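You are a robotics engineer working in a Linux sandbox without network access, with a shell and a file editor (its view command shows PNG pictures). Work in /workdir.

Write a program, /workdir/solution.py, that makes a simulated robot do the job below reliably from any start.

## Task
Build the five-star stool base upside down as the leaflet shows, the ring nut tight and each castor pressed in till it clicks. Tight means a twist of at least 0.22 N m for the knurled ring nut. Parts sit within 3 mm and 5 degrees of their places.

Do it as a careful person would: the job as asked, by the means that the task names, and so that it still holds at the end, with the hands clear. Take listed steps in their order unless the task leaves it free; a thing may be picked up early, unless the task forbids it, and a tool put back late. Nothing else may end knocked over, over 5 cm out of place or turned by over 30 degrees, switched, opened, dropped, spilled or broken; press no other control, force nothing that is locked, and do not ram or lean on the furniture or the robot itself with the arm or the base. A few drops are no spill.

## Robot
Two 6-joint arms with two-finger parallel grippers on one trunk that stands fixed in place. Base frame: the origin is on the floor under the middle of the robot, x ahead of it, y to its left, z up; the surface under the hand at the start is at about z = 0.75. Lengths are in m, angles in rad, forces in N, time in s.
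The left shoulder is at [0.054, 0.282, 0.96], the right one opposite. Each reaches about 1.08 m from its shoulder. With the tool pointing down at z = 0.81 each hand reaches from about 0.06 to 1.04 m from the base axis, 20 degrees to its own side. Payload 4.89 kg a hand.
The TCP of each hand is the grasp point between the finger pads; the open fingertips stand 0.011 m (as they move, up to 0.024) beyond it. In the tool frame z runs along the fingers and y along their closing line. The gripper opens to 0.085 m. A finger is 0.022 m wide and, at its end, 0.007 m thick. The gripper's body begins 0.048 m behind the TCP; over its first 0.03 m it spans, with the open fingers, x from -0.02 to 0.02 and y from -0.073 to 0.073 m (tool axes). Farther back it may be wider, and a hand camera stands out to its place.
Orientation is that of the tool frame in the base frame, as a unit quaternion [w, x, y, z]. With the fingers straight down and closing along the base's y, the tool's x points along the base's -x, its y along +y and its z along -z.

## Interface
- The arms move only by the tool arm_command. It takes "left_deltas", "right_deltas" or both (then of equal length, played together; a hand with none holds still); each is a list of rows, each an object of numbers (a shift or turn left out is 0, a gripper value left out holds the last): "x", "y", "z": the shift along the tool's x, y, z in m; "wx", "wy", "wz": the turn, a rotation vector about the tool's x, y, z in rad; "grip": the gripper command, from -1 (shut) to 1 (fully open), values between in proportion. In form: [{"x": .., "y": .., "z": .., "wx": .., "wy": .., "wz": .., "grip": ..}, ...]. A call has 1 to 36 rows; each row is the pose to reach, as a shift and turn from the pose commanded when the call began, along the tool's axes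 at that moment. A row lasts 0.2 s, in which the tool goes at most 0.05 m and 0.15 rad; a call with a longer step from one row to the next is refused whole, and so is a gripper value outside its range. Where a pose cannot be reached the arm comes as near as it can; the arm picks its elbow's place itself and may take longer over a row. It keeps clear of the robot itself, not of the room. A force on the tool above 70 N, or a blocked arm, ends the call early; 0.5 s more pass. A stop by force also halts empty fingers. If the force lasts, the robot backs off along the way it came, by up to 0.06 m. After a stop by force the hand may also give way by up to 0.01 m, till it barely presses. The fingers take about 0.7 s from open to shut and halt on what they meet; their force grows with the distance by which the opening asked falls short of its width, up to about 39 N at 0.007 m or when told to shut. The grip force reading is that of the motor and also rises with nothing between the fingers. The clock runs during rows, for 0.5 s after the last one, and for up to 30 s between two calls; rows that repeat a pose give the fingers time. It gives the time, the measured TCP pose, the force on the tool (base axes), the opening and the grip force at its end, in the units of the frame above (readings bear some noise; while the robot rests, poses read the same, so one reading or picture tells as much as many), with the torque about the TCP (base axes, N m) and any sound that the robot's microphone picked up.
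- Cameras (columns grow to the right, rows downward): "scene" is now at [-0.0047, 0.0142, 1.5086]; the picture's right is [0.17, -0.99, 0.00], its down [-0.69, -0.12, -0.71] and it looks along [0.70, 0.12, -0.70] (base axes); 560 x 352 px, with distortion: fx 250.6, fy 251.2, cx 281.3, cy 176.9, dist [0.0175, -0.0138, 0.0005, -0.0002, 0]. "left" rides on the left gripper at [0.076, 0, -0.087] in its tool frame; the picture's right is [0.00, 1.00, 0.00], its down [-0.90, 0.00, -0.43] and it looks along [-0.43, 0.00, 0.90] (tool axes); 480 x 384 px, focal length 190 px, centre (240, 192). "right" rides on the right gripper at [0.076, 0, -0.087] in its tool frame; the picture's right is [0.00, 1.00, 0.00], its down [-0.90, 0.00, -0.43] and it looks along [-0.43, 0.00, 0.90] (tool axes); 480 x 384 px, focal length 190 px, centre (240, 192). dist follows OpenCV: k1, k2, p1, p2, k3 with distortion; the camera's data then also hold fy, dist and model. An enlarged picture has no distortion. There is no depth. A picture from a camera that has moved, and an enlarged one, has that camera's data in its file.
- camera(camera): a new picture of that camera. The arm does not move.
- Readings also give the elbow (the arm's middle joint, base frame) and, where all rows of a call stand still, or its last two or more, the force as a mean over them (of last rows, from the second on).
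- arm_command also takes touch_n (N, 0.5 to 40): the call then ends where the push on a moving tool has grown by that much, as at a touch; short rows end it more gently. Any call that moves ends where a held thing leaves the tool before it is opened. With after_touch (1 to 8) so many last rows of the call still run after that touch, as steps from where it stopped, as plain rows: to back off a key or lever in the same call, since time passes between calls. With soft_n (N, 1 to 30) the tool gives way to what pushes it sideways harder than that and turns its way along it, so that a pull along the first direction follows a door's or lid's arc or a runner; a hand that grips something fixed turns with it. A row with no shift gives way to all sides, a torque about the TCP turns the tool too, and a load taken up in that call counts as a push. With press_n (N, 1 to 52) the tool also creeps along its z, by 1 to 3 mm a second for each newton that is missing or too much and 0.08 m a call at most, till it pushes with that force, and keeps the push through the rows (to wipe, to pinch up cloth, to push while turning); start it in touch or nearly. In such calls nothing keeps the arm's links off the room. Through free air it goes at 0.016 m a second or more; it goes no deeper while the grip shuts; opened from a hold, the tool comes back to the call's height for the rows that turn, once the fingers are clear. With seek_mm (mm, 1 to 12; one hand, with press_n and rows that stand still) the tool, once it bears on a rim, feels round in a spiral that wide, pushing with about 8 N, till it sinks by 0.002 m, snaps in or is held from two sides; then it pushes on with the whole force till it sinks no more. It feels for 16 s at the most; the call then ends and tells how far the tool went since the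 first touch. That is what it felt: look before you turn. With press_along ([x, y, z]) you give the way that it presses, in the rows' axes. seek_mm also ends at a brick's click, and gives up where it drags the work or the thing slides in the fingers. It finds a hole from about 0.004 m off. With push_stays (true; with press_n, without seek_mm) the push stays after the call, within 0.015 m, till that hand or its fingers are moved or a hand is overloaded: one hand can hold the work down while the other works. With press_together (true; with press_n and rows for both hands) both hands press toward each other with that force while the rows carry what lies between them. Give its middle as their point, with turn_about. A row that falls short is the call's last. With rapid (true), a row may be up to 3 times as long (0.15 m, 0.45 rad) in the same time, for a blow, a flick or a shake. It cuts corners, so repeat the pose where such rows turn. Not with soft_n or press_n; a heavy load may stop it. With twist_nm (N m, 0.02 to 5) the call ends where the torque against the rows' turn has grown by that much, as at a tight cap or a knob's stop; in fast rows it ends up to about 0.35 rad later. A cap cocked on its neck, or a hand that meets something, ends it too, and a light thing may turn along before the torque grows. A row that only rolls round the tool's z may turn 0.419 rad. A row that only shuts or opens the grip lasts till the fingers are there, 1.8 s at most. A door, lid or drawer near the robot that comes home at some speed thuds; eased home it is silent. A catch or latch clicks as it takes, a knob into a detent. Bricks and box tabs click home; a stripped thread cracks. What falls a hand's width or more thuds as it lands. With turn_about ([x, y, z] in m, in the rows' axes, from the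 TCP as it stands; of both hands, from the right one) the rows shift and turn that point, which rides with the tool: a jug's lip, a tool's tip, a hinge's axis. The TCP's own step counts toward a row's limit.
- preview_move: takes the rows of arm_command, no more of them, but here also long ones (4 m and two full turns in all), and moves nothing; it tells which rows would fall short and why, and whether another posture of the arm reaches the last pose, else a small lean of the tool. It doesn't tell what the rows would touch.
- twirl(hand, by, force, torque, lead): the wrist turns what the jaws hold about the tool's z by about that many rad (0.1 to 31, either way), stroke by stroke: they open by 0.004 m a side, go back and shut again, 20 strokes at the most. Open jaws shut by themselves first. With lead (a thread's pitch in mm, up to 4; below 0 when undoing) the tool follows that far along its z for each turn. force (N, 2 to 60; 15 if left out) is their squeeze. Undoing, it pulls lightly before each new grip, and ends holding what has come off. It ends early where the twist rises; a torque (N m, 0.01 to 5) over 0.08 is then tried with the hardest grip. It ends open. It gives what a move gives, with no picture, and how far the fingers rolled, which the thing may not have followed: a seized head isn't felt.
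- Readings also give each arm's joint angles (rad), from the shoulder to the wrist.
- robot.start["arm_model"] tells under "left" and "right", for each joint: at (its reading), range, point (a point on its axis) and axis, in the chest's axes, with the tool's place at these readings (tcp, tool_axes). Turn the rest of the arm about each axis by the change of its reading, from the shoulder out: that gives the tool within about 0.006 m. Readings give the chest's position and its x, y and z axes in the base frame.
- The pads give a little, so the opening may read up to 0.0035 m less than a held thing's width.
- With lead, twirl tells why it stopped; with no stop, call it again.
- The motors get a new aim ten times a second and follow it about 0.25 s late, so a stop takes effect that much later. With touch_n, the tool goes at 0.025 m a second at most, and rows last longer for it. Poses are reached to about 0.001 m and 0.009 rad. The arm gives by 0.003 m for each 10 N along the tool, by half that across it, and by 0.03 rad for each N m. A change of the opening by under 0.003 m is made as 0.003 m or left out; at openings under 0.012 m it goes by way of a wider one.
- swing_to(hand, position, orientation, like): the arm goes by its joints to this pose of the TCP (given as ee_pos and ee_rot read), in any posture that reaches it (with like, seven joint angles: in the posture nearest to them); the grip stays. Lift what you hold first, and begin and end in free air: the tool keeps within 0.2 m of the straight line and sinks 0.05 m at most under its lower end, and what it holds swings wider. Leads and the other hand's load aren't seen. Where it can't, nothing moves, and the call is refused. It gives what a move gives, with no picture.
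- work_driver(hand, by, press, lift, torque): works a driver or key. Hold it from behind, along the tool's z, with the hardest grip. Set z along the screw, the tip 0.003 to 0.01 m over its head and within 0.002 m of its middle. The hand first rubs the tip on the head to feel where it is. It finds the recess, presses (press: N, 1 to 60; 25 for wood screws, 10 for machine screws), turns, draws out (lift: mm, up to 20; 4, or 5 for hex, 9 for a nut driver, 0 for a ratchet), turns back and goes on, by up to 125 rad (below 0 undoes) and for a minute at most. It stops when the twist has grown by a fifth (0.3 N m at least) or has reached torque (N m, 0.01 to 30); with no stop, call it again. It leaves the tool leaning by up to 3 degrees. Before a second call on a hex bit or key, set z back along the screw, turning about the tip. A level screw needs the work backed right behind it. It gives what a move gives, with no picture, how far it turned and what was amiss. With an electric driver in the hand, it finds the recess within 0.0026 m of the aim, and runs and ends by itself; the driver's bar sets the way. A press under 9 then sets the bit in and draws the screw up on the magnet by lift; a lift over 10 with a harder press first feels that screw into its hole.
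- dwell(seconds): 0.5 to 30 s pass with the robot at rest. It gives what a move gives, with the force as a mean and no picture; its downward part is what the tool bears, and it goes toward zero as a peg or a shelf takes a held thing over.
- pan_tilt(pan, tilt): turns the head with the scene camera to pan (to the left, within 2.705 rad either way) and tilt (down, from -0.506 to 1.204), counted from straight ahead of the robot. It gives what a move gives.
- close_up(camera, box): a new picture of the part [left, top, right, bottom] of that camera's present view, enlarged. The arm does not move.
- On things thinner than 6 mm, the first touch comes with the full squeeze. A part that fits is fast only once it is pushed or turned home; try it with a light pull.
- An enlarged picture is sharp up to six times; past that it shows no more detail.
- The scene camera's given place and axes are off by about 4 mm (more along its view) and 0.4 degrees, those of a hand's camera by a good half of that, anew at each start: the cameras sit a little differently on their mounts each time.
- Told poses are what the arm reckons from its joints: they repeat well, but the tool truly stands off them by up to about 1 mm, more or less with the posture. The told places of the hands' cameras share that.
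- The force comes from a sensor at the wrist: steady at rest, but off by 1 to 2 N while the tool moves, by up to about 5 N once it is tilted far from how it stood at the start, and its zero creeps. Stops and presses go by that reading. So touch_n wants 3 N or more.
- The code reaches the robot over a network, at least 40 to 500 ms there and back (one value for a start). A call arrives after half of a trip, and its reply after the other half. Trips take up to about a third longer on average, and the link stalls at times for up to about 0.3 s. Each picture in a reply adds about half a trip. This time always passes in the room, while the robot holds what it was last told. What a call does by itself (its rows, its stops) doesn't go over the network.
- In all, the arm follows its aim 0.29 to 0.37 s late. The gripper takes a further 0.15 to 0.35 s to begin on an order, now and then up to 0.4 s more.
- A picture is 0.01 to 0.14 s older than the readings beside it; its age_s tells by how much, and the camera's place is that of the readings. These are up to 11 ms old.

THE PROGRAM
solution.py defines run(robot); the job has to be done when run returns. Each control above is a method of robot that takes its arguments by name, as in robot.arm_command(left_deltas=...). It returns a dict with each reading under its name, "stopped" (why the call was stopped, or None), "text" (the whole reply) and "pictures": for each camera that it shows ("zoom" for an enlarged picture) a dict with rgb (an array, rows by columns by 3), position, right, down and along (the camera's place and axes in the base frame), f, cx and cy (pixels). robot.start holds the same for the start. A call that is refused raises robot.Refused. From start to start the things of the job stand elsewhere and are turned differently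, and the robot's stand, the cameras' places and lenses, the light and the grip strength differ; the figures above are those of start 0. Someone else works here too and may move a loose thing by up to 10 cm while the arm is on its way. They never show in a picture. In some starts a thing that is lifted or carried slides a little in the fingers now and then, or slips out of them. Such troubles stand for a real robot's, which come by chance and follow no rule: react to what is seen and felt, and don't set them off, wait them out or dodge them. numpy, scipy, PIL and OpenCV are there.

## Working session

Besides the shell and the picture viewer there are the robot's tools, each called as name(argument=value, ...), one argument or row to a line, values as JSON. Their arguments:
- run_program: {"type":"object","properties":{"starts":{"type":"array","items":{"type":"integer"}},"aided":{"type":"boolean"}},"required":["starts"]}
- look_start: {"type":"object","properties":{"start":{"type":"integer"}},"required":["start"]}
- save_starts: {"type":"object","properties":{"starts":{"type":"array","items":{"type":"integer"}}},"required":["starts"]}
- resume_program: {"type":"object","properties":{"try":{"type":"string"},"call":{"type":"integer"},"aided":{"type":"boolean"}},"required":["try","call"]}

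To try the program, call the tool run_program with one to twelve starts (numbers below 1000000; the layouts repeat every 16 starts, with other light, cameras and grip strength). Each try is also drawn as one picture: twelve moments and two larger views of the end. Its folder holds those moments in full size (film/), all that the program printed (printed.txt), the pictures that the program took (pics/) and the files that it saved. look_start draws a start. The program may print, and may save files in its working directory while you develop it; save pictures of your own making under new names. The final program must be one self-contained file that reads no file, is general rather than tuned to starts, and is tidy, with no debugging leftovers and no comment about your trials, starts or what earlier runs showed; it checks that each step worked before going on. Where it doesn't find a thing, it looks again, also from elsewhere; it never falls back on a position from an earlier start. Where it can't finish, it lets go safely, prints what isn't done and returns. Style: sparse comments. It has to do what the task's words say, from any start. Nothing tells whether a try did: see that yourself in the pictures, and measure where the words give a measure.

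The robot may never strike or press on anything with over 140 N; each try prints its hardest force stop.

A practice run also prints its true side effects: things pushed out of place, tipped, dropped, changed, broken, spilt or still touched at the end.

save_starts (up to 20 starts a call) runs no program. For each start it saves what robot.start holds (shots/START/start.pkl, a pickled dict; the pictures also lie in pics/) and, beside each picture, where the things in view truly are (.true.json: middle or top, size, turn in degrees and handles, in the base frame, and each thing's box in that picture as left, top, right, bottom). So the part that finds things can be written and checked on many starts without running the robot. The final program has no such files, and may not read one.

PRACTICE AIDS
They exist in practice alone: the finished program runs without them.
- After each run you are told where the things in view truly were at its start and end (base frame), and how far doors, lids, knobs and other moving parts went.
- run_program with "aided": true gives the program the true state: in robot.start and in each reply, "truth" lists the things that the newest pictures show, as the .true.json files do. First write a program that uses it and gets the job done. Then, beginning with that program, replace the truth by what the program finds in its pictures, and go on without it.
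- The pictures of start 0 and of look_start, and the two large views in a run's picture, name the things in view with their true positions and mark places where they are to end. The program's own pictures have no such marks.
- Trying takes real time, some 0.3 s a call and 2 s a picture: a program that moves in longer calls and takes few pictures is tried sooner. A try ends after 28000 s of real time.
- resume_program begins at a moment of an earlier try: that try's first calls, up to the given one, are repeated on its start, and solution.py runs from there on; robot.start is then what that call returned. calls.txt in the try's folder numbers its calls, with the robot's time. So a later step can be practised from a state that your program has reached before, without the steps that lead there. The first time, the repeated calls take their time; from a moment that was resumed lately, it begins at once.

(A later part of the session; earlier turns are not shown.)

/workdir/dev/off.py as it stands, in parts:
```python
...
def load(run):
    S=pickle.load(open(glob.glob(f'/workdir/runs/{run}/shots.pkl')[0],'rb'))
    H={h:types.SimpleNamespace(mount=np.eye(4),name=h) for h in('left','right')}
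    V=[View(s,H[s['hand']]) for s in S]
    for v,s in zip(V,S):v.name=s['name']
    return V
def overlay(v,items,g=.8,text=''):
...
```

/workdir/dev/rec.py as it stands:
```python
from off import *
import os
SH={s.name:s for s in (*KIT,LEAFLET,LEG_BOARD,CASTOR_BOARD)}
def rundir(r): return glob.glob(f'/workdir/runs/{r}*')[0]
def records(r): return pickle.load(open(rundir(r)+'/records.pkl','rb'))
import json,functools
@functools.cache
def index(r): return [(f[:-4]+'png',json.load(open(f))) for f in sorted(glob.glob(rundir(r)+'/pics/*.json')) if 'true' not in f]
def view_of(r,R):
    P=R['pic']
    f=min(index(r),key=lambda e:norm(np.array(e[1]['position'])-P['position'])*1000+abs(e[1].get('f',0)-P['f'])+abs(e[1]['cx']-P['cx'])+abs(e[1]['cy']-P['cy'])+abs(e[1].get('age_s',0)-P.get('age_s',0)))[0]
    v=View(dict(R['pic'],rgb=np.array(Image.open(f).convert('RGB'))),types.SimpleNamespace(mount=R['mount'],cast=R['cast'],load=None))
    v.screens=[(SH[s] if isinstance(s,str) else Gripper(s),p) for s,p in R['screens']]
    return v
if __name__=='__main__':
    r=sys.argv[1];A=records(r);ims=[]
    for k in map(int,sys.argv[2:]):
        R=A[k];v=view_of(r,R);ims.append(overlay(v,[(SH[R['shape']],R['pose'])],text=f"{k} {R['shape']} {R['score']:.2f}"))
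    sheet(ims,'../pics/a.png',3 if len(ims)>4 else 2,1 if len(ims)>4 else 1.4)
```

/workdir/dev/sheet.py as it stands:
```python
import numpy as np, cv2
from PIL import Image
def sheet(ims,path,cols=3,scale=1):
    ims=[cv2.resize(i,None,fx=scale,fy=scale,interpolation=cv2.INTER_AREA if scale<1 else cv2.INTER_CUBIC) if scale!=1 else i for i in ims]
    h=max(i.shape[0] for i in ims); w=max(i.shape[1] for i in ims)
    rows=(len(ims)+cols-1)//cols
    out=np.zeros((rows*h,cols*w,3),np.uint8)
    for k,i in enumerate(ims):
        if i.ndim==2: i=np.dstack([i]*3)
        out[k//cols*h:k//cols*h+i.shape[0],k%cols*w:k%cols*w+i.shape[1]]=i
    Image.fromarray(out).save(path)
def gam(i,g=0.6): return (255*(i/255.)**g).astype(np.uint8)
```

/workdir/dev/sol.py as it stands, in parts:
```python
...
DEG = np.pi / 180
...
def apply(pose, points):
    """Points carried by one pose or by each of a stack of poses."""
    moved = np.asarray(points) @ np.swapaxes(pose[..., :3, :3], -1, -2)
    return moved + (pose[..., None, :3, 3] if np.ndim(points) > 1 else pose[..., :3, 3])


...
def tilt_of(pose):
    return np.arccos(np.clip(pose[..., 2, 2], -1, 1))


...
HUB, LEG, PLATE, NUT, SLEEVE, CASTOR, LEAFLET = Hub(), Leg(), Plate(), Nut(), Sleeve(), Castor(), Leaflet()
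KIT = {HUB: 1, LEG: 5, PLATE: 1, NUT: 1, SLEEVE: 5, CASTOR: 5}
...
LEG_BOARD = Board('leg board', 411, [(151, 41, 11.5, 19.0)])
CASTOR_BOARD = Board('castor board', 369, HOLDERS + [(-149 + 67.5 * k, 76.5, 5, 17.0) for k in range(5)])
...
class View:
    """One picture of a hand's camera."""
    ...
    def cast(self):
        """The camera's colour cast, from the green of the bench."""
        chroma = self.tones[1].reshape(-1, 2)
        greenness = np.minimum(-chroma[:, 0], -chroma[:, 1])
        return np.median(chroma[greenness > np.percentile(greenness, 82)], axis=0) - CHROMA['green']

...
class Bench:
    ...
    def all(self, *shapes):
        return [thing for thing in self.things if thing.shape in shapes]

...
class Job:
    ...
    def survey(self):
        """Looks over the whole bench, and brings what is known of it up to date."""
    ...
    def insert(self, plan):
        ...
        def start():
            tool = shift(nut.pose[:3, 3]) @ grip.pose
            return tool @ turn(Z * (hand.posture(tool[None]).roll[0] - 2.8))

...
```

run_program(
  starts=[16,17,18,19,20,21,22,23],
)

```text
start 16: the program ran to its end; ended at 11 s after 24 calls; force stops 0; side effects: none; picture: runs/014_start16/film.png
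truly, at the start (base frame, m): slotted hub middle [0.823, 0.167, 0.783], turned -49.0 degrees; aluminium leg middle [0.607, 0.524, 0.777], turned -90.0 degrees; nylon sleeve middle [0.579, -0.253, 0.771], turned -141.0 degrees; aluminium leg middle [0.663, 0.524, 0.777], turned -90.0 degrees; nylon sleeve middle [0.763, -0.091, 0.771], turned -55.0 degrees; aluminium leg middle [0.719, 0.524, 0.777], turned -90.0 degrees; nylon sleeve middle [0.715, -0.09, 0.771], turned -56.0 degrees; aluminium leg middle [0.775, 0.524, 0.777], turned -90.0 degrees; nylon sleeve middle [0.796, -0.011, 0.762], turned 110.0 degrees; aluminium leg middle [0.831, 0.524, 0.777], turned -90.0 degrees; nylon sleeve middle [0.897, -0.112, 0.771], turned -69.0 degrees; retaining plate middle [0.922, 0.57, 0.767], turned -90.0 degrees; push-in castor middle [0.591, -0.164, 0.785], turned 168.0 degrees; push-in castor middle [0.668, -0.158, 0.803], turned -91.0 degrees; push-in castor middle [0.819, -0.256, 0.783], turned -62.0 degrees; push-in castor middle [1.004, -0.111, 0.774], turned 104.0 degrees
truly, at the end (base frame, m): slotted hub middle [0.823, 0.167, 0.783], turned -49.0 degrees; aluminium leg middle [0.607, 0.524, 0.777], turned -90.0 degrees; nylon sleeve middle [0.579, -0.253, 0.771], turned -141.0 degrees; aluminium leg middle [0.663, 0.524, 0.777], turned -90.0 degrees; nylon sleeve middle [0.763, -0.091, 0.771], turned -55.0 degrees; aluminium leg middle [0.719, 0.524, 0.777], turned -90.0 degrees; nylon sleeve middle [0.715, -0.09, 0.771], turned -56.0 degrees; aluminium leg middle [0.775, 0.524, 0.777], turned -90.0 degrees; nylon sleeve middle [0.796, -0.011, 0.762], turned 110.0 degrees; aluminium leg middle [0.831, 0.524, 0.777], turned -90.0 degrees; nylon sleeve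 middle [0.897, -0.112, 0.771], turned -69.0 degrees; retaining plate middle [0.922, 0.57, 0.767], turned -90.0 degrees; push-in castor middle [0.591, -0.164, 0.785], turned 168.0 degrees; push-in castor middle [0.668, -0.158, 0.803], turned -91.0 degrees; push-in castor middle [0.819, -0.256, 0.783], turned -62.0 degrees; push-in castor middle [1.004, -0.111, 0.774], turned 104.0 degrees

start 17: the program ran to its end; ended at 11 s after 24 calls; force stops 0; side effects: none; picture: runs/014_start17/film.png
truly, at the start (base frame, m): slotted hub middle [0.809, 0.273, 0.783], turned -174.0 degrees; aluminium leg middle [0.626, 0.58, 0.777], turned -93.0 degrees; nylon sleeve middle [0.565, -0.012, 0.762], turned 71.0 degrees; aluminium leg middle [0.682, 0.577, 0.777], turned -93.0 degrees; nylon sleeve middle [0.778, -0.046, 0.771], turned 5.0 degrees; aluminium leg middle [0.738, 0.574, 0.777], turned -93.0 degrees; nylon sleeve middle [0.655, -0.113, 0.771], turned -121.0 degrees; aluminium leg middle [0.794, 0.57, 0.777], turned -93.0 degrees; nylon sleeve middle [0.986, -0.011, 0.762], turned 156.0 degrees; aluminium leg middle [0.849, 0.567, 0.777], turned -93.0 degrees; nylon sleeve middle [0.849, -0.034, 0.771], turned -93.0 degrees; retaining plate middle [0.943, 0.607, 0.767], turned -93.0 degrees; push-in castor middle [0.616, -0.193, 0.783], turned 24.0 degrees; push-in castor middle [0.591, -0.107, 0.783], turned -160.0 degrees; push-in castor middle [0.77, -0.205, 0.784], turned -29.0 degrees; push-in castor middle [0.82, -0.113, 0.803], turned -90.0 degrees
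truly, at the end (base frame, m): slotted hub middle [0.809, 0.273, 0.783], turned -174.0 degrees; aluminium leg middle [0.626, 0.58, 0.777], turned -93.0 degrees; nylon sleeve middle [0.565, -0.012, 0.762], turned 71.0 degrees; aluminium leg middle [0.682, 0.577, 0.777], turned -93.0 degrees; nylon sleeve middle [0.778, -0.046, 0.771], turned 5.0 degrees; aluminium leg middle [0.738, 0.574, 0.777], turned -93.0 degrees; nylon sleeve middle [0.655, -0.113, 0.771], turned -121.0 degrees; aluminium leg middle [0.794, 0.57, 0.777], turned -93.0 degrees; nylon sleeve middle [0.986, -0.011, 0.762], turned 156.0 degrees; aluminium leg middle [0.849, 0.567, 0.777], turned -93.0 degrees; nylon sleeve middle [0.849, -0.034, 0.771], turned -93.0 degrees; retaining plate middle [0.943, 0.607, 0.767], turned -93.0 degrees; push-in castor middle [0.616, -0.193, 0.783], turned 24.0 degrees; push-in castor middle [0.591, -0.107, 0.783], turned -160.0 degrees; push-in castor middle [0.77, -0.205, 0.784], turned -29.0 degrees; push-in castor middle [0.82, -0.113, 0.803], turned -90.0 degrees

start 18: the program ran to its end; ended at 19 s after 24 calls; force stops 0; side effects: none; picture: runs/014_start18/film.png
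truly, at the start (base frame, m): slotted hub middle [0.727, 0.112, 0.783], turned -71.0 degrees; aluminium leg middle [0.607, 0.475, 0.777], turned -90.0 degrees; nylon sleeve middle [0.77, -0.122, 0.771], turned -25.0 degrees; aluminium leg middle [0.663, 0.475, 0.777], turned -90.0 degrees; nylon sleeve middle [0.608, -0.181, 0.771], turned 158.0 degrees; aluminium leg middle [0.719, 0.475, 0.777], turned -90.0 degrees; nylon sleeve middle [0.738, -0.186, 0.771], turned 117.0 degrees; aluminium leg middle [0.775, 0.475, 0.777], turned -90.0 degrees; nylon sleeve middle [0.982, -0.141, 0.762], turned 117.0 degrees; aluminium leg middle [0.831, 0.475, 0.777], turned -90.0 degrees; nylon sleeve middle [0.805, -0.021, 0.762], turned -22.0 degrees; retaining plate middle [0.922, 0.52, 0.767], turned -90.0 degrees; push-in castor middle [0.628, -0.287, 0.783], turned -25.0 degrees; push-in castor middle [0.636, -0.112, 0.783], turned 69.0 degrees; push-in castor middle [0.718, -0.267, 0.784], turned 172.0 degrees; push-in castor middle [0.82, -0.213, 0.803], turned -90.0 degrees
truly, at the end (base frame, m): slotted hub middle [0.727, 0.112, 0.783], turned -71.0 degrees; aluminium leg middle [0.607, 0.475, 0.777], turned -90.0 degrees; nylon sleeve middle [0.77, -0.122, 0.771], turned -25.0 degrees; aluminium leg middle [0.663, 0.475, 0.777], turned -90.0 degrees; nylon sleeve middle [0.608, -0.181, 0.771], turned 158.0 degrees; aluminium leg middle [0.719, 0.475, 0.777], turned -90.0 degrees; nylon sleeve middle [0.738, -0.186, 0.771], turned 117.0 degrees; aluminium leg middle [0.775, 0.475, 0.777], turned -90.0 degrees; nylon sleeve middle [0.982, -0.141, 0.762], turned 117.0 degrees; aluminium leg middle [0.831, 0.475, 0.777], turned -90.0 degrees; nylon sleeve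 middle [0.805, -0.021, 0.762], turned -22.0 degrees; retaining plate middle [0.922, 0.52, 0.767], turned -90.0 degrees; push-in castor middle [0.628, -0.287, 0.783], turned -25.0 degrees; push-in castor middle [0.636, -0.112, 0.783], turned 69.0 degrees; push-in castor middle [0.718, -0.267, 0.784], turned 172.0 degrees; push-in castor middle [0.82, -0.213, 0.803], turned -90.0 degrees

start 19: the program ran to its end; ended at 14 s after 24 calls; force stops 0; side effects: none; picture: runs/014_start19/film.png
truly, at the start (base frame, m): slotted hub middle [0.78, 0.237, 0.783], turned -13.0 degrees; aluminium leg middle [0.607, 0.575, 0.777], turned -90.0 degrees; nylon sleeve middle [0.683, -0.082, 0.772], turned 76.0 degrees; aluminium leg middle [0.663, 0.575, 0.777], turned -90.0 degrees; nylon sleeve middle [0.755, -0.104, 0.771], turned 113.0 degrees; aluminium leg middle [0.719, 0.575, 0.777], turned -90.0 degrees; nylon sleeve middle [0.683, -0.128, 0.771], turned -125.0 degrees; aluminium leg middle [0.775, 0.575, 0.777], turned -90.0 degrees; nylon sleeve middle [0.797, -0.049, 0.771], turned -13.0 degrees; aluminium leg middle [0.831, 0.575, 0.777], turned -90.0 degrees; nylon sleeve middle [0.918, -0.069, 0.771], turned 61.0 degrees; retaining plate middle [0.922, 0.62, 0.767], turned -90.0 degrees; push-in castor middle [0.599, -0.201, 0.783], turned 0.0 degrees; push-in castor middle [0.618, -0.111, 0.783], turned 12.0 degrees; push-in castor middle [0.702, -0.188, 0.783], turned 85.0 degrees; push-in castor middle [0.847, -0.107, 0.783], turned 69.0 degrees
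truly, at the end (base frame, m): slotted hub middle [0.78, 0.237, 0.783], turned -13.0 degrees; aluminium leg middle [0.607, 0.575, 0.777], turned -90.0 degrees; nylon sleeve middle [0.683, -0.082, 0.772], turned 76.0 degrees; aluminium leg middle [0.663, 0.575, 0.777], turned -90.0 degrees; nylon sleeve middle [0.755, -0.104, 0.771], turned 113.0 degrees; aluminium leg middle [0.719, 0.575, 0.777], turned -90.0 degrees; nylon sleeve middle [0.683, -0.128, 0.771], turned -125.0 degrees; aluminium leg middle [0.775, 0.575, 0.777], turned -90.0 degrees; nylon sleeve middle [0.797, -0.049, 0.771], turned -13.0 degrees; aluminium leg middle [0.831, 0.575, 0.777], turned -90.0 degrees; nylon sleeve middle [0.918, -0.069, 0.771], turned 61.0 degrees; retaining plate middle [0.922, 0.62, 0.767], turned -90.0 degrees; push-in castor middle [0.599, -0.201, 0.783], turned 0.0 degrees; push-in castor middle [0.618, -0.111, 0.783], turned 12.0 degrees; push-in castor middle [0.702, -0.188, 0.783], turned 85.0 degrees; push-in castor middle [0.847, -0.107, 0.783], turned 69.0 degrees

start 20: the program ran to its end; ended at 13 s after 24 calls; force stops 0; side effects: none; picture: runs/014_start20/film.png
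truly, at the start (base frame, m): slotted hub middle [0.722, 0.17, 0.783], turned 45.0 degrees; aluminium leg middle [0.631, 0.547, 0.777], turned -87.0 degrees; nylon sleeve middle [0.647, -0.109, 0.771], turned -91.0 degrees; aluminium leg middle [0.687, 0.55, 0.777], turned -87.0 degrees; nylon sleeve middle [0.736, -0.064, 0.771], turned -96.0 degrees; aluminium leg middle [0.743, 0.553, 0.777], turned -87.0 degrees; nylon sleeve middle [0.728, 0.01, 0.759], turned -175.0 degrees; aluminium leg middle [0.799, 0.557, 0.777], turned -87.0 degrees; aluminium leg middle [0.855, 0.56, 0.777], turned -87.0 degrees; nylon sleeve middle [0.841, -0.027, 0.771], turned 49.0 degrees; retaining plate middle [0.943, 0.611, 0.767], turned -87.0 degrees; push-in castor middle [0.595, -0.209, 0.783], turned -14.0 degrees; push-in castor middle [0.713, -0.13, 0.785], turned 36.0 degrees; push-in castor middle [0.795, -0.203, 0.783], turned -1.0 degrees; push-in castor middle [0.866, -0.117, 0.785], turned 175.0 degrees; push-in castor middle [0.962, -0.151, 0.776], turned -76.0 degrees
truly, at the end (base frame, m): slotted hub middle [0.722, 0.17, 0.783], turned 45.0 degrees; aluminium leg middle [0.631, 0.547, 0.777], turned -87.0 degrees; nylon sleeve middle [0.647, -0.109, 0.771], turned -91.0 degrees; aluminium leg middle [0.687, 0.55, 0.777], turned -87.0 degrees; nylon sleeve middle [0.736, -0.064, 0.771], turned -96.0 degrees; aluminium leg middle [0.743, 0.553, 0.777], turned -87.0 degrees; nylon sleeve middle [0.728, 0.01, 0.759], turned -175.0 degrees; aluminium leg middle [0.799, 0.557, 0.777], turned -87.0 degrees; nylon sleeve middle [0.976, -0.074, 0.762], turned 18.0 degrees; aluminium leg middle [0.855, 0.56, 0.777], turned -87.0 degrees; nylon sleeve middle [0.841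, -0.027, 0.771], turned 49.0 degrees; retaining plate middle [0.943, 0.611, 0.767], turned -87.0 degrees; push-in castor middle [0.595, -0.209, 0.783], turned -14.0 degrees; push-in castor middle [0.713, -0.13, 0.785], turned 36.0 degrees; push-in castor middle [0.795, -0.203, 0.783], turned -1.0 degrees; push-in castor middle [0.866, -0.117, 0.785], turned 175.0 degrees

start 21: the program ran to its end; ended at 23 s after 24 calls; force stops 0; side effects: none; picture: runs/014_start21/film.png
truly, at the start (base frame, m): slotted hub middle [0.797, 0.175, 0.783], turned -60.0 degrees; aluminium leg middle [0.62, 0.446, 0.777], turned -88.0 degrees; nylon sleeve middle [0.762, -0.221, 0.771], turned -83.0 degrees; aluminium leg middle [0.676, 0.448, 0.777], turned -88.0 degrees; nylon sleeve middle [0.71, -0.11, 0.771], turned 2.0 degrees; aluminium leg middle [0.732, 0.451, 0.777], turned -88.0 degrees; nylon sleeve middle [0.746, -0.137, 0.771], turned -90.0 degrees; aluminium leg middle [0.788, 0.453, 0.777], turned -88.0 degrees; nylon sleeve middle [0.842, 0.013, 0.762], turned -88.0 degrees; aluminium leg middle [0.844, 0.456, 0.777], turned -88.0 degrees; nylon sleeve middle [0.848, -0.116, 0.771], turned -81.0 degrees; retaining plate middle [0.933, 0.505, 0.767], turned -88.0 degrees; push-in castor middle [0.654, -0.222, 0.783], turned -131.0 degrees; push-in castor middle [0.595, -0.185, 0.783], turned -41.0 degrees; push-in castor middle [0.661, -0.349, 0.777], turned -130.0 degrees; push-in castor middle [0.82, -0.213, 0.803], turned -90.0 degrees
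truly, at the end (base frame, m): slotted hub middle [0.797, 0.175, 0.783], turned -60.0 degrees; aluminium leg middle [0.62, 0.446, 0.777], turned -88.0 degrees; nylon sleeve middle [0.762, -0.221, 0.771], turned -83.0 degrees; aluminium leg middle [0.676, 0.448, 0.777], turned -88.0 degrees; nylon sleeve middle [0.71, -0.11, 0.771], turned 2.0 degrees; aluminium leg middle [0.732, 0.451, 0.777], turned -88.0 degrees; nylon sleeve middle [0.746, -0.137, 0.771], turned -90.0 degrees; aluminium leg middle [0.788, 0.453, 0.777], turned -88.0 degrees; nylon sleeve middle [0.842, 0.013, 0.762], turned -88.0 degrees; aluminium leg middle [0.844, 0.456, 0.777], turned -88.0 degrees; nylon sleeve middle [0.848, -0.116, 0.771], turned -81.0 degrees; retaining plate middle [0.933, 0.505, 0.767], turned -88.0 degrees; push-in castor middle [0.654, -0.222, 0.783], turned -131.0 degrees; push-in castor middle [0.595, -0.185, 0.783], turned -41.0 degrees; push-in castor middle [0.661, -0.349, 0.777], turned -130.0 degrees; push-in castor middle [0.82, -0.213, 0.803], turned -90.0 degrees

start 22: the program ran to its end; ended at 14 s after 24 calls; force stops 0; side effects: none; picture: runs/014_start22/film.png
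truly, at the start (base frame, m): slotted hub middle [0.774, 0.265, 0.783], turned 127.0 degrees; aluminium leg middle [0.627, 0.544, 0.777], turned -86.0 degrees; nylon sleeve middle [0.629, -0.051, 0.771], turned -111.0 degrees; aluminium leg middle [0.683, 0.548, 0.777], turned -86.0 degrees; nylon sleeve middle [0.594, -0.137, 0.771], turned -3.0 degrees; aluminium leg middle [0.739, 0.552, 0.777], turned -86.0 degrees; nylon sleeve middle [0.758, -0.118, 0.771], turned 51.0 degrees; aluminium leg middle [0.795, 0.556, 0.777], turned -86.0 degrees; nylon sleeve middle [0.983, -0.009, 0.762], turned 146.0 degrees; aluminium leg middle [0.851, 0.559, 0.777], turned -86.0 degrees; nylon sleeve middle [0.951, -0.109, 0.759], turned -151.0 degrees; retaining plate middle [0.938, 0.611, 0.767], turned -86.0 degrees; push-in castor middle [0.607, -0.198, 0.803], turned -86.0 degrees; push-in castor middle [0.672, -0.121, 0.803], turned -86.0 degrees; push-in castor middle [0.738, -0.199, 0.783], turned 33.0 degrees; push-in castor middle [0.812, -0.111, 0.803], turned -86.0 degrees
truly, at the end (base frame, m): slotted hub middle [0.774, 0.265, 0.783], turned 127.0 degrees; aluminium leg middle [0.627, 0.544, 0.777], turned -86.0 degrees; nylon sleeve middle [0.629, -0.051, 0.771], turned -111.0 degrees; aluminium leg middle [0.683, 0.548, 0.777], turned -86.0 degrees; nylon sleeve middle [0.594, -0.137, 0.771], turned -3.0 degrees; aluminium leg middle [0.739, 0.552, 0.777], turned -86.0 degrees; nylon sleeve middle [0.758, -0.118, 0.771], turned 51.0 degrees; aluminium leg middle [0.795, 0.556, 0.777], turned -86.0 degrees; nylon sleeve middle [0.983, -0.009, 0.762], turned 146.0 degrees; aluminium leg middle [0.851, 0.559, 0.777], turned -86.0 degrees; nylon sleeve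 middle [0.951, -0.109, 0.759], turned -151.0 degrees; retaining plate middle [0.938, 0.611, 0.767], turned -86.0 degrees; push-in castor middle [0.607, -0.198, 0.803], turned -86.0 degrees; push-in castor middle [0.672, -0.121, 0.803], turned -86.0 degrees; push-in castor middle [0.738, -0.199, 0.783], turned 33.0 degrees; push-in castor middle [0.812, -0.111, 0.803], turned -86.0 degrees

start 23: the program ran to its end; ended at 14 s after 24 calls; force stops 0; side effects: none; picture: runs/014_start23/film.png
truly, at the start (base frame, m): slotted hub middle [0.837, 0.177, 0.783], turned 84.0 degrees; aluminium leg middle [0.607, 0.524, 0.777], turned -90.0 degrees; nylon sleeve middle [0.618, -0.113, 0.771], turned 58.0 degrees; aluminium leg middle [0.663, 0.524, 0.777], turned -90.0 degrees; nylon sleeve middle [0.552, -0.094, 0.759], turned -95.0 degrees; aluminium leg middle [0.719, 0.524, 0.777], turned -90.0 degrees; nylon sleeve middle [0.652, -0.049, 0.762], turned -91.0 degrees; aluminium leg middle [0.775, 0.524, 0.777], turned -90.0 degrees; nylon sleeve middle [0.798, -0.088, 0.771], turned -45.0 degrees; aluminium leg middle [0.831, 0.524, 0.777], turned -90.0 degrees; nylon sleeve middle [0.894, -0.141, 0.771], turned 5.0 degrees; retaining plate middle [0.922, 0.57, 0.767], turned -90.0 degrees; push-in castor middle [0.654, -0.202, 0.783], turned -27.0 degrees; push-in castor middle [0.741, -0.162, 0.783], turned -15.0 degrees; push-in castor middle [0.794, -0.24, 0.783], turned 7.0 degrees; push-in castor middle [0.968, -0.177, 0.774], turned 125.0 degrees
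truly, at the end (base frame, m): slotted hub middle [0.837, 0.177, 0.783], turned 84.0 degrees; aluminium leg middle [0.607, 0.524, 0.777], turned -90.0 degrees; nylon sleeve middle [0.618, -0.113, 0.771], turned 58.0 degrees; aluminium leg middle [0.663, 0.524, 0.777], turned -90.0 degrees; nylon sleeve middle [0.552, -0.094, 0.759], turned -95.0 degrees; aluminium leg middle [0.719, 0.524, 0.777], turned -90.0 degrees; nylon sleeve middle [0.652, -0.049, 0.762], turned -91.0 degrees; aluminium leg middle [0.775, 0.524, 0.777], turned -90.0 degrees; nylon sleeve middle [0.798, -0.088, 0.771], turned -45.0 degrees; aluminium leg middle [0.831, 0.524, 0.777], turned -90.0 degrees; nylon sleeve middle [0.894, -0.141, 0.771], turned 5.0 degrees; retaining plate middle [0.922, 0.57, 0.767], turned -90.0 degrees; push-in castor middle [0.654, -0.202, 0.783], turned -27.0 degrees; push-in castor middle [0.741, -0.162, 0.783], turned -15.0 degrees; push-in castor middle [0.794, -0.24, 0.783], turned 7.0 degrees; push-in castor middle [0.968, -0.177, 0.774], turned 125.0 degrees
```

run_program(
  starts=[24,25,26,27,28,29,30,31],
)

```text
start 24: the program ran to its end; ended at 18 s after 24 calls; force stops 0; side effects: none; picture: runs/015_start24/film.png
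truly, at the start (base frame, m): slotted hub middle [0.76, 0.262, 0.783], turned 96.0 degrees; aluminium leg middle [0.632, 0.628, 0.777], turned -90.0 degrees; nylon sleeve middle [0.554, 0.023, 0.76], turned -105.0 degrees; aluminium leg middle [0.688, 0.628, 0.777], turned -90.0 degrees; nylon sleeve middle [0.649, 0.052, 0.762], turned 20.0 degrees; aluminium leg middle [0.744, 0.628, 0.777], turned -90.0 degrees; nylon sleeve middle [0.722, 0.0, 0.771], turned -82.0 degrees; aluminium leg middle [0.8, 0.629, 0.777], turned -90.0 degrees; nylon sleeve middle [0.85, 0.099, 0.762], turned -14.0 degrees; aluminium leg middle [0.856, 0.629, 0.777], turned -90.0 degrees; nylon sleeve middle [0.89, 0.03, 0.771], turned 171.0 degrees; retaining plate middle [1.011, 0.683, 0.765], turned 100.0 degrees; push-in castor middle [0.549, -0.072, 0.778], turned -11.0 degrees; push-in castor middle [0.639, -0.043, 0.783], turned 8.0 degrees; push-in castor middle [0.723, -0.139, 0.783], turned 25.0 degrees; push-in castor middle [0.819, -0.063, 0.803], turned -90.0 degrees
truly, at the end (base frame, m): slotted hub middle [0.76, 0.262, 0.783], turned 96.0 degrees; aluminium leg middle [0.632, 0.628, 0.777], turned -90.0 degrees; nylon sleeve middle [0.554, 0.023, 0.76], turned -105.0 degrees; aluminium leg middle [0.688, 0.628, 0.777], turned -90.0 degrees; nylon sleeve middle [0.649, 0.052, 0.762], turned 20.0 degrees; aluminium leg middle [0.744, 0.628, 0.777], turned -90.0 degrees; nylon sleeve middle [0.722, 0.0, 0.771], turned -82.0 degrees; aluminium leg middle [0.8, 0.629, 0.777], turned -90.0 degrees; nylon sleeve middle [0.85, 0.099, 0.762], turned -14.0 degrees; aluminium leg middle [0.856, 0.629, 0.777], turned -90.0 degrees; nylon sleeve middle [0.89, 0.03, 0.771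], turned 171.0 degrees; retaining plate middle [1.011, 0.683, 0.765], turned 100.0 degrees; push-in castor middle [0.549, -0.072, 0.778], turned -11.0 degrees; push-in castor middle [0.639, -0.043, 0.783], turned 8.0 degrees; push-in castor middle [0.723, -0.139, 0.783], turned 25.0 degrees; push-in castor middle [0.819, -0.063, 0.803], turned -90.0 degrees

start 25: the program ran to its end; ended at 13 s after 24 calls; force stops 0; side effects: none; picture: runs/015_start25/film.png
truly, at the start (base frame, m): slotted hub middle [0.759, 0.28, 0.783], turned -71.0 degrees; aluminium leg middle [0.599, 0.576, 0.777], turned -91.0 degrees; nylon sleeve middle [0.568, -0.227, 0.762], turned 180.0 degrees; aluminium leg middle [0.655, 0.574, 0.777], turned -91.0 degrees; nylon sleeve middle [0.764, -0.092, 0.771], turned 123.0 degrees; aluminium leg middle [0.711, 0.573, 0.777], turned -91.0 degrees; nylon sleeve middle [0.707, -0.024, 0.771], turned -139.0 degrees; aluminium leg middle [0.767, 0.572, 0.777], turned -91.0 degrees; nylon sleeve middle [0.794, 0.103, 0.762], turned -21.0 degrees; aluminium leg middle [0.823, 0.57, 0.777], turned -91.0 degrees; nylon sleeve middle [0.821, -0.017, 0.771], turned 165.0 degrees; retaining plate middle [0.979, 0.609, 0.765], turned -75.0 degrees; push-in castor middle [0.636, -0.188, 0.783], turned 55.0 degrees; push-in castor middle [0.712, -0.127, 0.783], turned -57.0 degrees; push-in castor middle [0.809, -0.202, 0.783], turned -67.0 degrees; push-in castor middle [0.82, -0.113, 0.803], turned -90.0 degrees
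truly, at the end (base frame, m): slotted hub middle [0.759, 0.28, 0.783], turned -71.0 degrees; aluminium leg middle [0.599, 0.576, 0.777], turned -91.0 degrees; nylon sleeve middle [0.568, -0.227, 0.762], turned 180.0 degrees; aluminium leg middle [0.655, 0.574, 0.777], turned -91.0 degrees; nylon sleeve middle [0.764, -0.092, 0.771], turned 123.0 degrees; aluminium leg middle [0.711, 0.573, 0.777], turned -91.0 degrees; nylon sleeve middle [0.707, -0.024, 0.771], turned -139.0 degrees; aluminium leg middle [0.767, 0.572, 0.777], turned -91.0 degrees; nylon sleeve middle [0.794, 0.103, 0.762], turned -21.0 degrees; aluminium leg middle [0.823, 0.57, 0.777], turned -91.0 degrees; nylon sleeve middle [0.821, -0.017, 0.771], turned 165.0 degrees; retaining plate middle [0.979, 0.609, 0.765], turned -75.0 degrees; push-in castor middle [0.636, -0.188, 0.783], turned 55.0 degrees; push-in castor middle [0.712, -0.127, 0.783], turned -57.0 degrees; push-in castor middle [0.809, -0.202, 0.783], turned -67.0 degrees; push-in castor middle [0.82, -0.113, 0.803], turned -90.0 degrees

start 26: the program ran to its end; ended at 14 s after 24 calls; force stops 0; side effects: none; picture: runs/015_start26/film.png
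truly, at the start (base frame, m): slotted hub middle [0.744, 0.226, 0.783], turned -132.0 degrees; aluminium leg middle [0.61, 0.553, 0.777], turned -88.0 degrees; nylon sleeve middle [0.587, -0.039, 0.771], turned 32.0 degrees; aluminium leg middle [0.666, 0.554, 0.777], turned -88.0 degrees; nylon sleeve middle [0.684, -0.01, 0.771], turned -143.0 degrees; aluminium leg middle [0.722, 0.556, 0.777], turned -88.0 degrees; nylon sleeve middle [0.728, -0.112, 0.771], turned -81.0 degrees; aluminium leg middle [0.778, 0.557, 0.777], turned -88.0 degrees; nylon sleeve middle [0.838, 0.074, 0.762], turned 136.0 degrees; aluminium leg middle [0.834, 0.559, 0.777], turned -88.0 degrees; nylon sleeve middle [0.859, -0.068, 0.771], turned 54.0 degrees; retaining plate middle [0.924, 0.607, 0.767], turned -88.0 degrees; push-in castor middle [0.574, -0.241, 0.777], turned 131.0 degrees; push-in castor middle [0.618, -0.118, 0.783], turned 52.0 degrees; push-in castor middle [0.741, -0.199, 0.783], turned -7.0 degrees; push-in castor middle [1.001, -0.118, 0.774], turned 81.0 degrees
truly, at the end (base frame, m): slotted hub middle [0.744, 0.226, 0.783], turned -132.0 degrees; aluminium leg middle [0.61, 0.553, 0.777], turned -88.0 degrees; nylon sleeve middle [0.587, -0.039, 0.771], turned 32.0 degrees; aluminium leg middle [0.666, 0.554, 0.777], turned -88.0 degrees; nylon sleeve middle [0.684, -0.01, 0.771], turned -143.0 degrees; aluminium leg middle [0.722, 0.556, 0.777], turned -88.0 degrees; nylon sleeve middle [0.728, -0.112, 0.771], turned -81.0 degrees; aluminium leg middle [0.778, 0.557, 0.777], turned -88.0 degrees; nylon sleeve middle [0.838, 0.074, 0.762], turned 136.0 degrees; aluminium leg middle [0.834, 0.559, 0.777], turned -88.0 degrees; nylon sleeve middle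 [0.859, -0.068, 0.771], turned 54.0 degrees; retaining plate middle [0.924, 0.607, 0.767], turned -88.0 degrees; push-in castor middle [0.574, -0.241, 0.777], turned 131.0 degrees; push-in castor middle [0.618, -0.118, 0.783], turned 52.0 degrees; push-in castor middle [0.741, -0.199, 0.783], turned -7.0 degrees; push-in castor middle [1.001, -0.118, 0.774], turned 81.0 degrees

start 27: the program ran to its end; ended at 19 s after 24 calls; force stops 0; side effects: none; picture: runs/015_start27/film.png
truly, at the start (base frame, m): slotted hub middle [0.744, 0.207, 0.783], turned 170.0 degrees; aluminium leg middle [0.62, 0.579, 0.777], turned -91.0 degrees; nylon sleeve middle [0.585, -0.029, 0.771], turned 6.0 degrees; aluminium leg middle [0.676, 0.577, 0.777], turned -91.0 degrees; nylon sleeve middle [0.619, -0.145, 0.771], turned -136.0 degrees; aluminium leg middle [0.732, 0.576, 0.777], turned -91.0 degrees; nylon sleeve middle [0.736, -0.071, 0.771], turned 117.0 degrees; aluminium leg middle [0.788, 0.575, 0.777], turned -91.0 degrees; nylon sleeve middle [0.788, -0.054, 0.771], turned 113.0 degrees; aluminium leg middle [0.844, 0.573, 0.777], turned -91.0 degrees; nylon sleeve middle [0.952, 0.014, 0.762], turned -166.0 degrees; retaining plate middle [0.936, 0.616, 0.767], turned -91.0 degrees; push-in castor middle [0.603, -0.237, 0.781], turned 59.0 degrees; push-in castor middle [0.68, -0.113, 0.803], turned -90.0 degrees; push-in castor middle [0.68, -0.185, 0.783], turned 88.0 degrees; push-in castor middle [0.82, -0.113, 0.803], turned -90.0 degrees
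truly, at the end (base frame, m): slotted hub middle [0.744, 0.207, 0.783], turned 170.0 degrees; aluminium leg middle [0.62, 0.579, 0.777], turned -91.0 degrees; nylon sleeve middle [0.585, -0.029, 0.771], turned 6.0 degrees; aluminium leg middle [0.676, 0.577, 0.777], turned -91.0 degrees; nylon sleeve middle [0.619, -0.145, 0.771], turned -136.0 degrees; aluminium leg middle [0.732, 0.576, 0.777], turned -91.0 degrees; nylon sleeve middle [0.736, -0.071, 0.771], turned 117.0 degrees; aluminium leg middle [0.788, 0.575, 0.777], turned -91.0 degrees; nylon sleeve middle [0.788, -0.054, 0.771], turned 113.0 degrees; aluminium leg middle [0.844, 0.573, 0.777], turned -91.0 degrees; nylon sleeve middle [0.952, 0.014, 0.762], turned -166.0 degrees; retaining plate middle [0.936, 0.616, 0.767], turned -91.0 degrees; push-in castor middle [0.603, -0.237, 0.781], turned 59.0 degrees; push-in castor middle [0.68, -0.113, 0.803], turned -90.0 degrees; push-in castor middle [0.68, -0.185, 0.783], turned 88.0 degrees; push-in castor middle [0.82, -0.113, 0.803], turned -90.0 degrees

start 28: the program ran to its end; ended at 17 s after 24 calls; force stops 0; side effects: none; picture: runs/015_start28/film.png
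truly, at the start (base frame, m): slotted hub middle [0.79, 0.138, 0.783], turned -25.0 degrees; aluminium leg middle [0.608, 0.475, 0.777], turned -90.0 degrees; nylon sleeve middle [0.607, -0.183, 0.771], turned -74.0 degrees; aluminium leg middle [0.664, 0.475, 0.777], turned -90.0 degrees; nylon sleeve middle [0.773, -0.073, 0.76], turned 157.0 degrees; aluminium leg middle [0.72, 0.476, 0.777], turned -90.0 degrees; nylon sleeve middle [0.567, -0.106, 0.762], turned -33.0 degrees; aluminium leg middle [0.776, 0.476, 0.777], turned -90.0 degrees; nylon sleeve middle [0.988, -0.115, 0.762], turned -104.0 degrees; aluminium leg middle [0.832, 0.476, 0.777], turned -90.0 degrees; nylon sleeve middle [0.836, -0.118, 0.771], turned 50.0 degrees; retaining plate middle [0.922, 0.522, 0.767], turned -90.0 degrees; push-in castor middle [0.565, -0.301, 0.782], turned -22.0 degrees; push-in castor middle [0.751, -0.213, 0.783], turned -169.0 degrees; push-in castor middle [0.754, -0.307, 0.783], turned 12.0 degrees; push-in castor middle [0.82, -0.213, 0.803], turned -90.0 degrees
truly, at the end (base frame, m): slotted hub middle [0.79, 0.138, 0.783], turned -25.0 degrees; aluminium leg middle [0.608, 0.475, 0.777], turned -90.0 degrees; nylon sleeve middle [0.607, -0.183, 0.771], turned -74.0 degrees; aluminium leg middle [0.664, 0.475, 0.777], turned -90.0 degrees; nylon sleeve middle [0.773, -0.073, 0.76], turned 157.0 degrees; aluminium leg middle [0.72, 0.476, 0.777], turned -90.0 degrees; nylon sleeve middle [0.567, -0.106, 0.762], turned -33.0 degrees; aluminium leg middle [0.776, 0.476, 0.777], turned -90.0 degrees; nylon sleeve middle [0.988, -0.115, 0.762], turned -104.0 degrees; aluminium leg middle [0.832, 0.476, 0.777], turned -90.0 degrees; nylon sleeve middle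 [0.836, -0.118, 0.771], turned 50.0 degrees; retaining plate middle [0.922, 0.522, 0.767], turned -90.0 degrees; push-in castor middle [0.565, -0.301, 0.782], turned -22.0 degrees; push-in castor middle [0.751, -0.213, 0.783], turned -169.0 degrees; push-in castor middle [0.754, -0.307, 0.783], turned 12.0 degrees; push-in castor middle [0.82, -0.213, 0.803], turned -90.0 degrees

start 29: the program ran to its end; ended at 19 s after 24 calls; force stops 0; side effects: none; picture: runs/015_start29/film.png
truly, at the start (base frame, m): slotted hub middle [0.73, 0.259, 0.783], turned -146.0 degrees; aluminium leg middle [0.625, 0.561, 0.777], turned -90.0 degrees; nylon sleeve middle [0.552, -0.095, 0.76], turned 55.0 degrees; aluminium leg middle [0.681, 0.561, 0.777], turned -90.0 degrees; nylon sleeve middle [0.662, 0.012, 0.76], turned 148.0 degrees; aluminium leg middle [0.737, 0.562, 0.777], turned -90.0 degrees; nylon sleeve middle [0.615, -0.073, 0.771], turned 90.0 degrees; aluminium leg middle [0.793, 0.562, 0.777], turned -90.0 degrees; nylon sleeve middle [0.786, -0.045, 0.771], turned 60.0 degrees; aluminium leg middle [0.849, 0.562, 0.777], turned -90.0 degrees; nylon sleeve middle [0.944, 0.013, 0.762], turned -159.0 degrees; retaining plate middle [0.94, 0.608, 0.767], turned -90.0 degrees; push-in castor middle [0.562, -0.197, 0.78], turned 170.0 degrees; push-in castor middle [0.681, -0.14, 0.789], turned 71.0 degrees; push-in castor middle [0.664, -0.264, 0.774], turned 127.0 degrees; push-in castor middle [0.801, -0.151, 0.783], turned 159.0 degrees
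truly, at the end (base frame, m): slotted hub middle [0.73, 0.259, 0.783], turned -146.0 degrees; aluminium leg middle [0.625, 0.561, 0.777], turned -90.0 degrees; nylon sleeve middle [0.552, -0.095, 0.76], turned 55.0 degrees; aluminium leg middle [0.681, 0.561, 0.777], turned -90.0 degrees; nylon sleeve middle [0.662, 0.012, 0.76], turned 148.0 degrees; aluminium leg middle [0.737, 0.562, 0.777], turned -90.0 degrees; nylon sleeve middle [0.615, -0.073, 0.771], turned 90.0 degrees; aluminium leg middle [0.793, 0.562, 0.777], turned -90.0 degrees; nylon sleeve middle [0.786, -0.045, 0.771], turned 60.0 degrees; aluminium leg middle [0.849, 0.562, 0.777], turned -90.0 degrees; nylon sleeve middle [0.944, 0.013, 0.762], turned -159.0 degrees; retaining plate middle [0.94, 0.608, 0.767], turned -90.0 degrees; push-in castor middle [0.562, -0.197, 0.78], turned 170.0 degrees; push-in castor middle [0.681, -0.14, 0.789], turned 71.0 degrees; push-in castor middle [0.664, -0.264, 0.774], turned 127.0 degrees; push-in castor middle [0.801, -0.151, 0.783], turned 159.0 degrees

start 30: the program ran to its end; ended at 14 s after 24 calls; force stops 0; side effects: none; picture: runs/015_start30/film.png
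truly, at the start (base frame, m): slotted hub middle [0.835, 0.383, 0.783], turned 99.0 degrees; aluminium leg middle [0.611, 0.681, 0.777], turned -91.0 degrees; nylon sleeve middle [0.777, 0.021, 0.771], turned 62.0 degrees; aluminium leg middle [0.667, 0.68, 0.777], turned -91.0 degrees; nylon sleeve middle [0.705, 0.035, 0.771], turned 23.0 degrees; aluminium leg middle [0.723, 0.679, 0.777], turned -91.0 degrees; nylon sleeve middle [0.763, 0.082, 0.771], turned 11.0 degrees; aluminium leg middle [0.779, 0.678, 0.777], turned -91.0 degrees; nylon sleeve middle [0.865, 0.192, 0.762], turned -33.0 degrees; aluminium leg middle [0.835, 0.677, 0.777], turned -91.0 degrees; nylon sleeve middle [0.821, 0.123, 0.762], turned 151.0 degrees; retaining plate middle [0.927, 0.721, 0.767], turned -91.0 degrees; push-in castor middle [0.613, -0.108, 0.783], turned 27.0 degrees; push-in castor middle [0.615, -0.017, 0.783], turned 30.0 degrees; push-in castor middle [0.75, -0.085, 0.803], turned -90.0 degrees; push-in castor middle [0.852, -0.025, 0.783], turned -81.0 degrees
truly, at the end (base frame, m): slotted hub middle [0.835, 0.383, 0.783], turned 99.0 degrees; aluminium leg middle [0.611, 0.681, 0.777], turned -91.0 degrees; nylon sleeve middle [0.777, 0.021, 0.771], turned 62.0 degrees; aluminium leg middle [0.667, 0.68, 0.777], turned -91.0 degrees; nylon sleeve middle [0.705, 0.035, 0.771], turned 23.0 degrees; aluminium leg middle [0.723, 0.679, 0.777], turned -91.0 degrees; nylon sleeve middle [0.763, 0.082, 0.771], turned 11.0 degrees; aluminium leg middle [0.779, 0.678, 0.777], turned -91.0 degrees; nylon sleeve middle [0.865, 0.192, 0.762], turned -33.0 degrees; aluminium leg middle [0.835, 0.677, 0.777], turned -91.0 degrees; nylon sleeve middle [0.821, 0.123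, 0.762], turned 151.0 degrees; retaining plate middle [0.927, 0.721, 0.767], turned -91.0 degrees; push-in castor middle [0.613, -0.108, 0.783], turned 27.0 degrees; push-in castor middle [0.615, -0.017, 0.783], turned 30.0 degrees; push-in castor middle [0.75, -0.085, 0.803], turned -90.0 degrees; push-in castor middle [0.852, -0.025, 0.783], turned -81.0 degrees

start 31: the program ran to its end; ended at 20 s after 24 calls; force stops 0; side effects: none; picture: runs/015_start31/film.png
truly, at the start (base frame, m): slotted hub middle [0.746, 0.217, 0.783], turned -163.0 degrees; aluminium leg middle [0.607, 0.574, 0.777], turned -90.0 degrees; nylon sleeve middle [0.646, 0.022, 0.759], turned 180.0 degrees; aluminium leg middle [0.663, 0.574, 0.777], turned -90.0 degrees; nylon sleeve middle [0.621, -0.122, 0.771], turned -1.0 degrees; aluminium leg middle [0.719, 0.574, 0.777], turned -90.0 degrees; nylon sleeve middle [0.595, -0.032, 0.771], turned -178.0 degrees; aluminium leg middle [0.775, 0.574, 0.777], turned -90.0 degrees; nylon sleeve middle [0.865, 0.067, 0.762], turned -16.0 degrees; aluminium leg middle [0.831, 0.574, 0.777], turned -90.0 degrees; nylon sleeve middle [0.907, 0.013, 0.762], turned -147.0 degrees; retaining plate middle [0.922, 0.62, 0.767], turned -90.0 degrees; push-in castor middle [0.57, -0.202, 0.783], turned -135.0 degrees; push-in castor middle [0.716, -0.1, 0.783], turned 150.0 degrees; push-in castor middle [0.74, -0.199, 0.783], turned 55.0 degrees; push-in castor middle [0.876, -0.139, 0.783], turned -147.0 degrees
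truly, at the end (base frame, m): slotted hub middle [0.746, 0.217, 0.783], turned -163.0 degrees; aluminium leg middle [0.607, 0.574, 0.777], turned -90.0 degrees; nylon sleeve middle [0.646, 0.022, 0.759], turned 180.0 degrees; aluminium leg middle [0.663, 0.574, 0.777], turned -90.0 degrees; nylon sleeve middle [0.621, -0.122, 0.771], turned -1.0 degrees; aluminium leg middle [0.719, 0.574, 0.777], turned -90.0 degrees; nylon sleeve middle [0.595, -0.032, 0.771], turned -178.0 degrees; aluminium leg middle [0.775, 0.574, 0.777], turned -90.0 degrees; nylon sleeve middle [0.865, 0.067, 0.762], turned -16.0 degrees; aluminium leg middle [0.831, 0.574, 0.777], turned -90.0 degrees; nylon sleeve middle [0.907, 0.013, 0.762], turned -147.0 degrees; retaining plate middle [0.922, 0.62, 0.767], turned -90.0 degrees; push-in castor middle [0.57, -0.202, 0.783], turned -135.0 degrees; push-in castor middle [0.716, -0.1, 0.783], turned 150.0 degrees; push-in castor middle [0.74, -0.199, 0.783], turned 55.0 degrees; push-in castor middle [0.876, -0.139, 0.783], turned -147.0 degrees
```

```bash
cd /workdir/dev; cat > s1.py <<'E'
from off import *
import sol, multiprocessing as mp, os
os.chdir('/workdir'); sys.path.insert(0,'/workdir'); from tools_truth import things as truth
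def setup(s,rnd):
    S=[x for x in pickle.load(open(glob.glob(f'/workdir/runs/01[45]_start{s}/shots.pkl')[0],'rb')) if x['round']==rnd]
    job=Job(types.SimpleNamespace(start=pickle.load(open(f'/workdir/shots/{s%16}/start.pkl','rb'))))
    V=[View(x,job.left if x['hand']=='left' else job.right) for x in S]
    W=[v for v,x in zip(V,S) if x['name']=='wide'];T=[v for v,x in zip(V,S) if x['name']=='tile']
    for v in W:v.hand.cast=v.cast()
    job.overview=lambda:(W,T)
    return job,W,T
NAMES={'slotted hub':HUB,'aluminium leg':LEG,'nylon sleeve':SLEEVE,'retaining plate':PLATE,'push-in castor':CASTOR}
def one(a):
    s,rnd=a;job,W,T=setup(s,rnd);L=[]
    sol.log=lambda *a:L.append(a)
    t=time.process_time()
    try: job.survey()
    except Setback as e: L.append(('ERR',str(e)))
    t=time.process_time()-t;b=job.bench
    out=f'{s}/{rnd} {t:.0f}s '+' '.join(f'{sh.name}:{len(b.all(sh))}' for sh,n in [*KIT.items(),(LEG_BOARD,1),(CASTOR_BOARD,1),(LEAFLET,1)] if len(b.all(sh))!=n)
    out+=' | '+' '.join(f'{a[-1]}' for a in L if len(a)>3 and ('board' in a[1] or 'leaf' in a[1]))
    for sh in KIT: out+=f' | {sh.name[:3]} '+' '.join(f'{a[-1]:.2f}'[1:]+(f'/{a[-2]}' if a[-2] not in(0,90) else '') for a in L if len(a)>3 and a[1]==sh.name)
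    for tr in truth(s%16):
        sh=NAMES[tr['name']];c=np.array(tr['centre'])*1000
        if not b.all(sh):continue
        m=min(b.all(sh),key=lambda x:norm(x.middle-c));P=apply(m.pose,sh.edges[:,:3])
        mid=apply(m.pose,(sh.edges[:,:3].min(0)+sh.edges[:,:3].max(0))/2);tl=tilt_of(m.pose)/DEG
        if norm(mid-c)>13 or abs(tl-tr['tilt'])>12: out+=f"\n     BAD {sh.name} true {c} tilt {tr['tilt']} got {mid.round()} {tl:.0f}"
    pickle.dump([(x.shape.name,x.pose) for x in b.things],open(f'/workdir/dev/found/{s}_{rnd}.pkl','wb'))
    return out
if __name__=='__main__':
    os.makedirs('/workdir/dev/found',exist_ok=True)
    cv2.setNumThreads(1)
    A=[(int(a.split('/')[0]),int((a+'/0').split('/')[1])) for a in sys.argv[1:]] or [(s,0) for s in range(16,32)]
    for o in mp.Pool(2).imap(one,A): print(o,flush=True)
E
export OMP_NUM_THREADS=1 OPENBLAS_NUM_THREADS=1; time python3 s1.py
```

```text
16/0 21s  | 0.91 0.61 0.97 | hub .97 | leg .86 .89 .89/4 .85 .85 | ret .95 | rin .92 | sle .98 .95 .98/9 .87 .81 | cas .95/1 .88 .80 .78/3 .71
17/0 22s  | 0.94 0.64 0.97 | hub .93 | leg .84 .85 .84 .84 .83 | ret .94 | rin .89 | sle .98 .98/5 .89 .85 .84 | cas .91/2 .85 .79/88 .73 .75/101
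18/0 6s hub:0 leg:0 retaining plate:0 ring nut:0 sleeve:0 castor:0 castor board:0 | 0.81 0.54 0.51 0.5 0.49 0.48 0.48 0.45 0.43 0.43 0.4 0.39 0.39 0.38 0.35 0.31 0.96 | hub  | leg  | ret  | rin  | sle  | cas 
19/0 20s  | 0.85 0.62 0.95 | hub .97 | leg .90/7 .89/4 .87 .83 .84 | ret .95 | rin .93 | sle .98 .98 .90 .87 .85 | cas .87/91 .84 .83 .83 .77
20/0 20s  | 0.78 0.62 0.93 | hub .90 | leg .85 .84 .85 .83 .84 | ret .89 | rin .90 | sle .97 .98/7 .87 .84/9 .77/80 | cas .84 .83 .81/92 .77 .82/68
21/0 19s  | 0.87 0.57 0.83 | hub .96 | leg .90 .90 .91 .85 .80 | ret .94 | rin .91/13 | sle .98 .98/5 .90 .87 .83 | cas .88/1 .85/95 .77 .60 .68/84
22/0 19s  | 0.91 0.67 0.96 | hub .96 | leg .87 .89 .89 .85 .86 | ret .92 | rin .94 | sle .98 .98 .89 .87 .75/79 | cas .95/1 .93/6 .90/2 .78 .77/92
23/0 20s  | 0.81 0.74 0.96 | hub .91 | leg .91/4 .91 .86 .85 .82 | ret .93 | rin .91 | sle .98 .94 .90 .84 .75/79 | cas .86 .87 .84/3 .78 .73
24/0 20s  | 0.81 0.65 0.93 | hub .93 | leg .89 .89 .87 .88 .83 | ret .93/8 | rin .86/16 | sle .93 .89 .89/79 .86 .78 | cas .90/4 .78 .75 .81 .73/77
     BAD castor true [549. -72. 778.] tilt 88 got [535. -51. 772.] 77
25/0 21s  | 0.84 0.69 0.91 | hub .89 | leg .87/6 .84 .81 .80 .81 | ret .88/8 | rin .92 | sle .98 .93 .94 .85 .82 | cas .89 .82 .81 .79/97 .74
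26/0 20s  | 0.81 0.68 0.94 | hub .94 | leg .88 .85 .87 .84 .89/4 | ret .91 | rin .89/10 | sle .98 .98/7 .96 .82 .81 | cas .75 .86/92 .73 .70 .60/86
     BAD castor true [ 574. -241.  777.] tilt 68 got [ 621. -114.  783.] 92
27/0 18s  | 0.76 0.7 0.88 | hub .94 | leg .85/8 .88/5 .85 .82 .78 | ret .88 | rin .92/14 | sle .97 .98/7 .93 .86 .86 | cas .94/4 .91/2 .80/97 .78 .84/96
28/0 5s hub:0 leg:0 retaining plate:0 ring nut:0 sleeve:0 castor:0 castor board:0 | 0.84 0.52 0.5 0.5 0.49 0.47 0.46 0.46 0.46 0.45 0.4 0.38 0.37 0.36 0.34 0.31 0.31 0.8 | hub  | leg  | ret  | rin  | sle  | cas 
29/0 5s hub:0 leg:0 retaining plate:0 ring nut:0 sleeve:0 castor:0 castor board:0 | 0.9 0.52 0.51 0.5 0.48 0.46 0.44 0.43 0.43 0.42 0.42 0.41 0.37 0.34 0.32 0.77 | hub  | leg  | ret  | rin  | sle  | cas 
30/0 5s hub:0 leg:0 retaining plate:0 ring nut:0 sleeve:0 castor:0 castor board:0 | 0.81 0.46 0.43 0.42 0.42 0.39 0.39 0.39 0.39 0.37 0.36 0.35 0.34 0.33 0.33 0.96 | hub  | leg  | ret  | rin  | sle  | cas 
31/0 18s  | 0.78 0.79 0.96 | hub .88 | leg .71/8 .73/11 .83 .83 .67/13 | ret .92 | rin .85/11 | sle .98 .96 .87/82 .85 .84 | cas .78 .73 .70 .68/99 .70
     BAD leg true [719. 574. 777.] tilt 0 got [720. 577. 771.] 13
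     BAD castor true [ 570. -202.  783.] tilt 100 got [ 545. -202.  786.] 99
real	2m19.664s
user	4m17.403s
sys	0m1.702s
```

```bash
cd /workdir/dev; cat > s2.py <<'E'
from s1 import *
from rec import SH
ims=[]
for a in sys.argv[2:]:
    s,rnd=int(a.split('/')[0]),int((a+'/0').split('/')[1])
    job,W,T=setup(s,rnd);F=[(SH[n],p) for n,p in pickle.load(open(f'/workdir/dev/found/{s}_{rnd}.pkl','rb'))]
    for k in sys.argv[1].split(','):
        v=(W+T)[int(k)];ims.append(overlay(v,F,text=a))
sheet(ims,'/workdir/pics/a.png',3 if len(ims)>4 else 2,1.1 if len(ims)>4 else 1.5)
E
python3 s2.py 1 16 18 21 28 29 30
```

```text
(no output)
```

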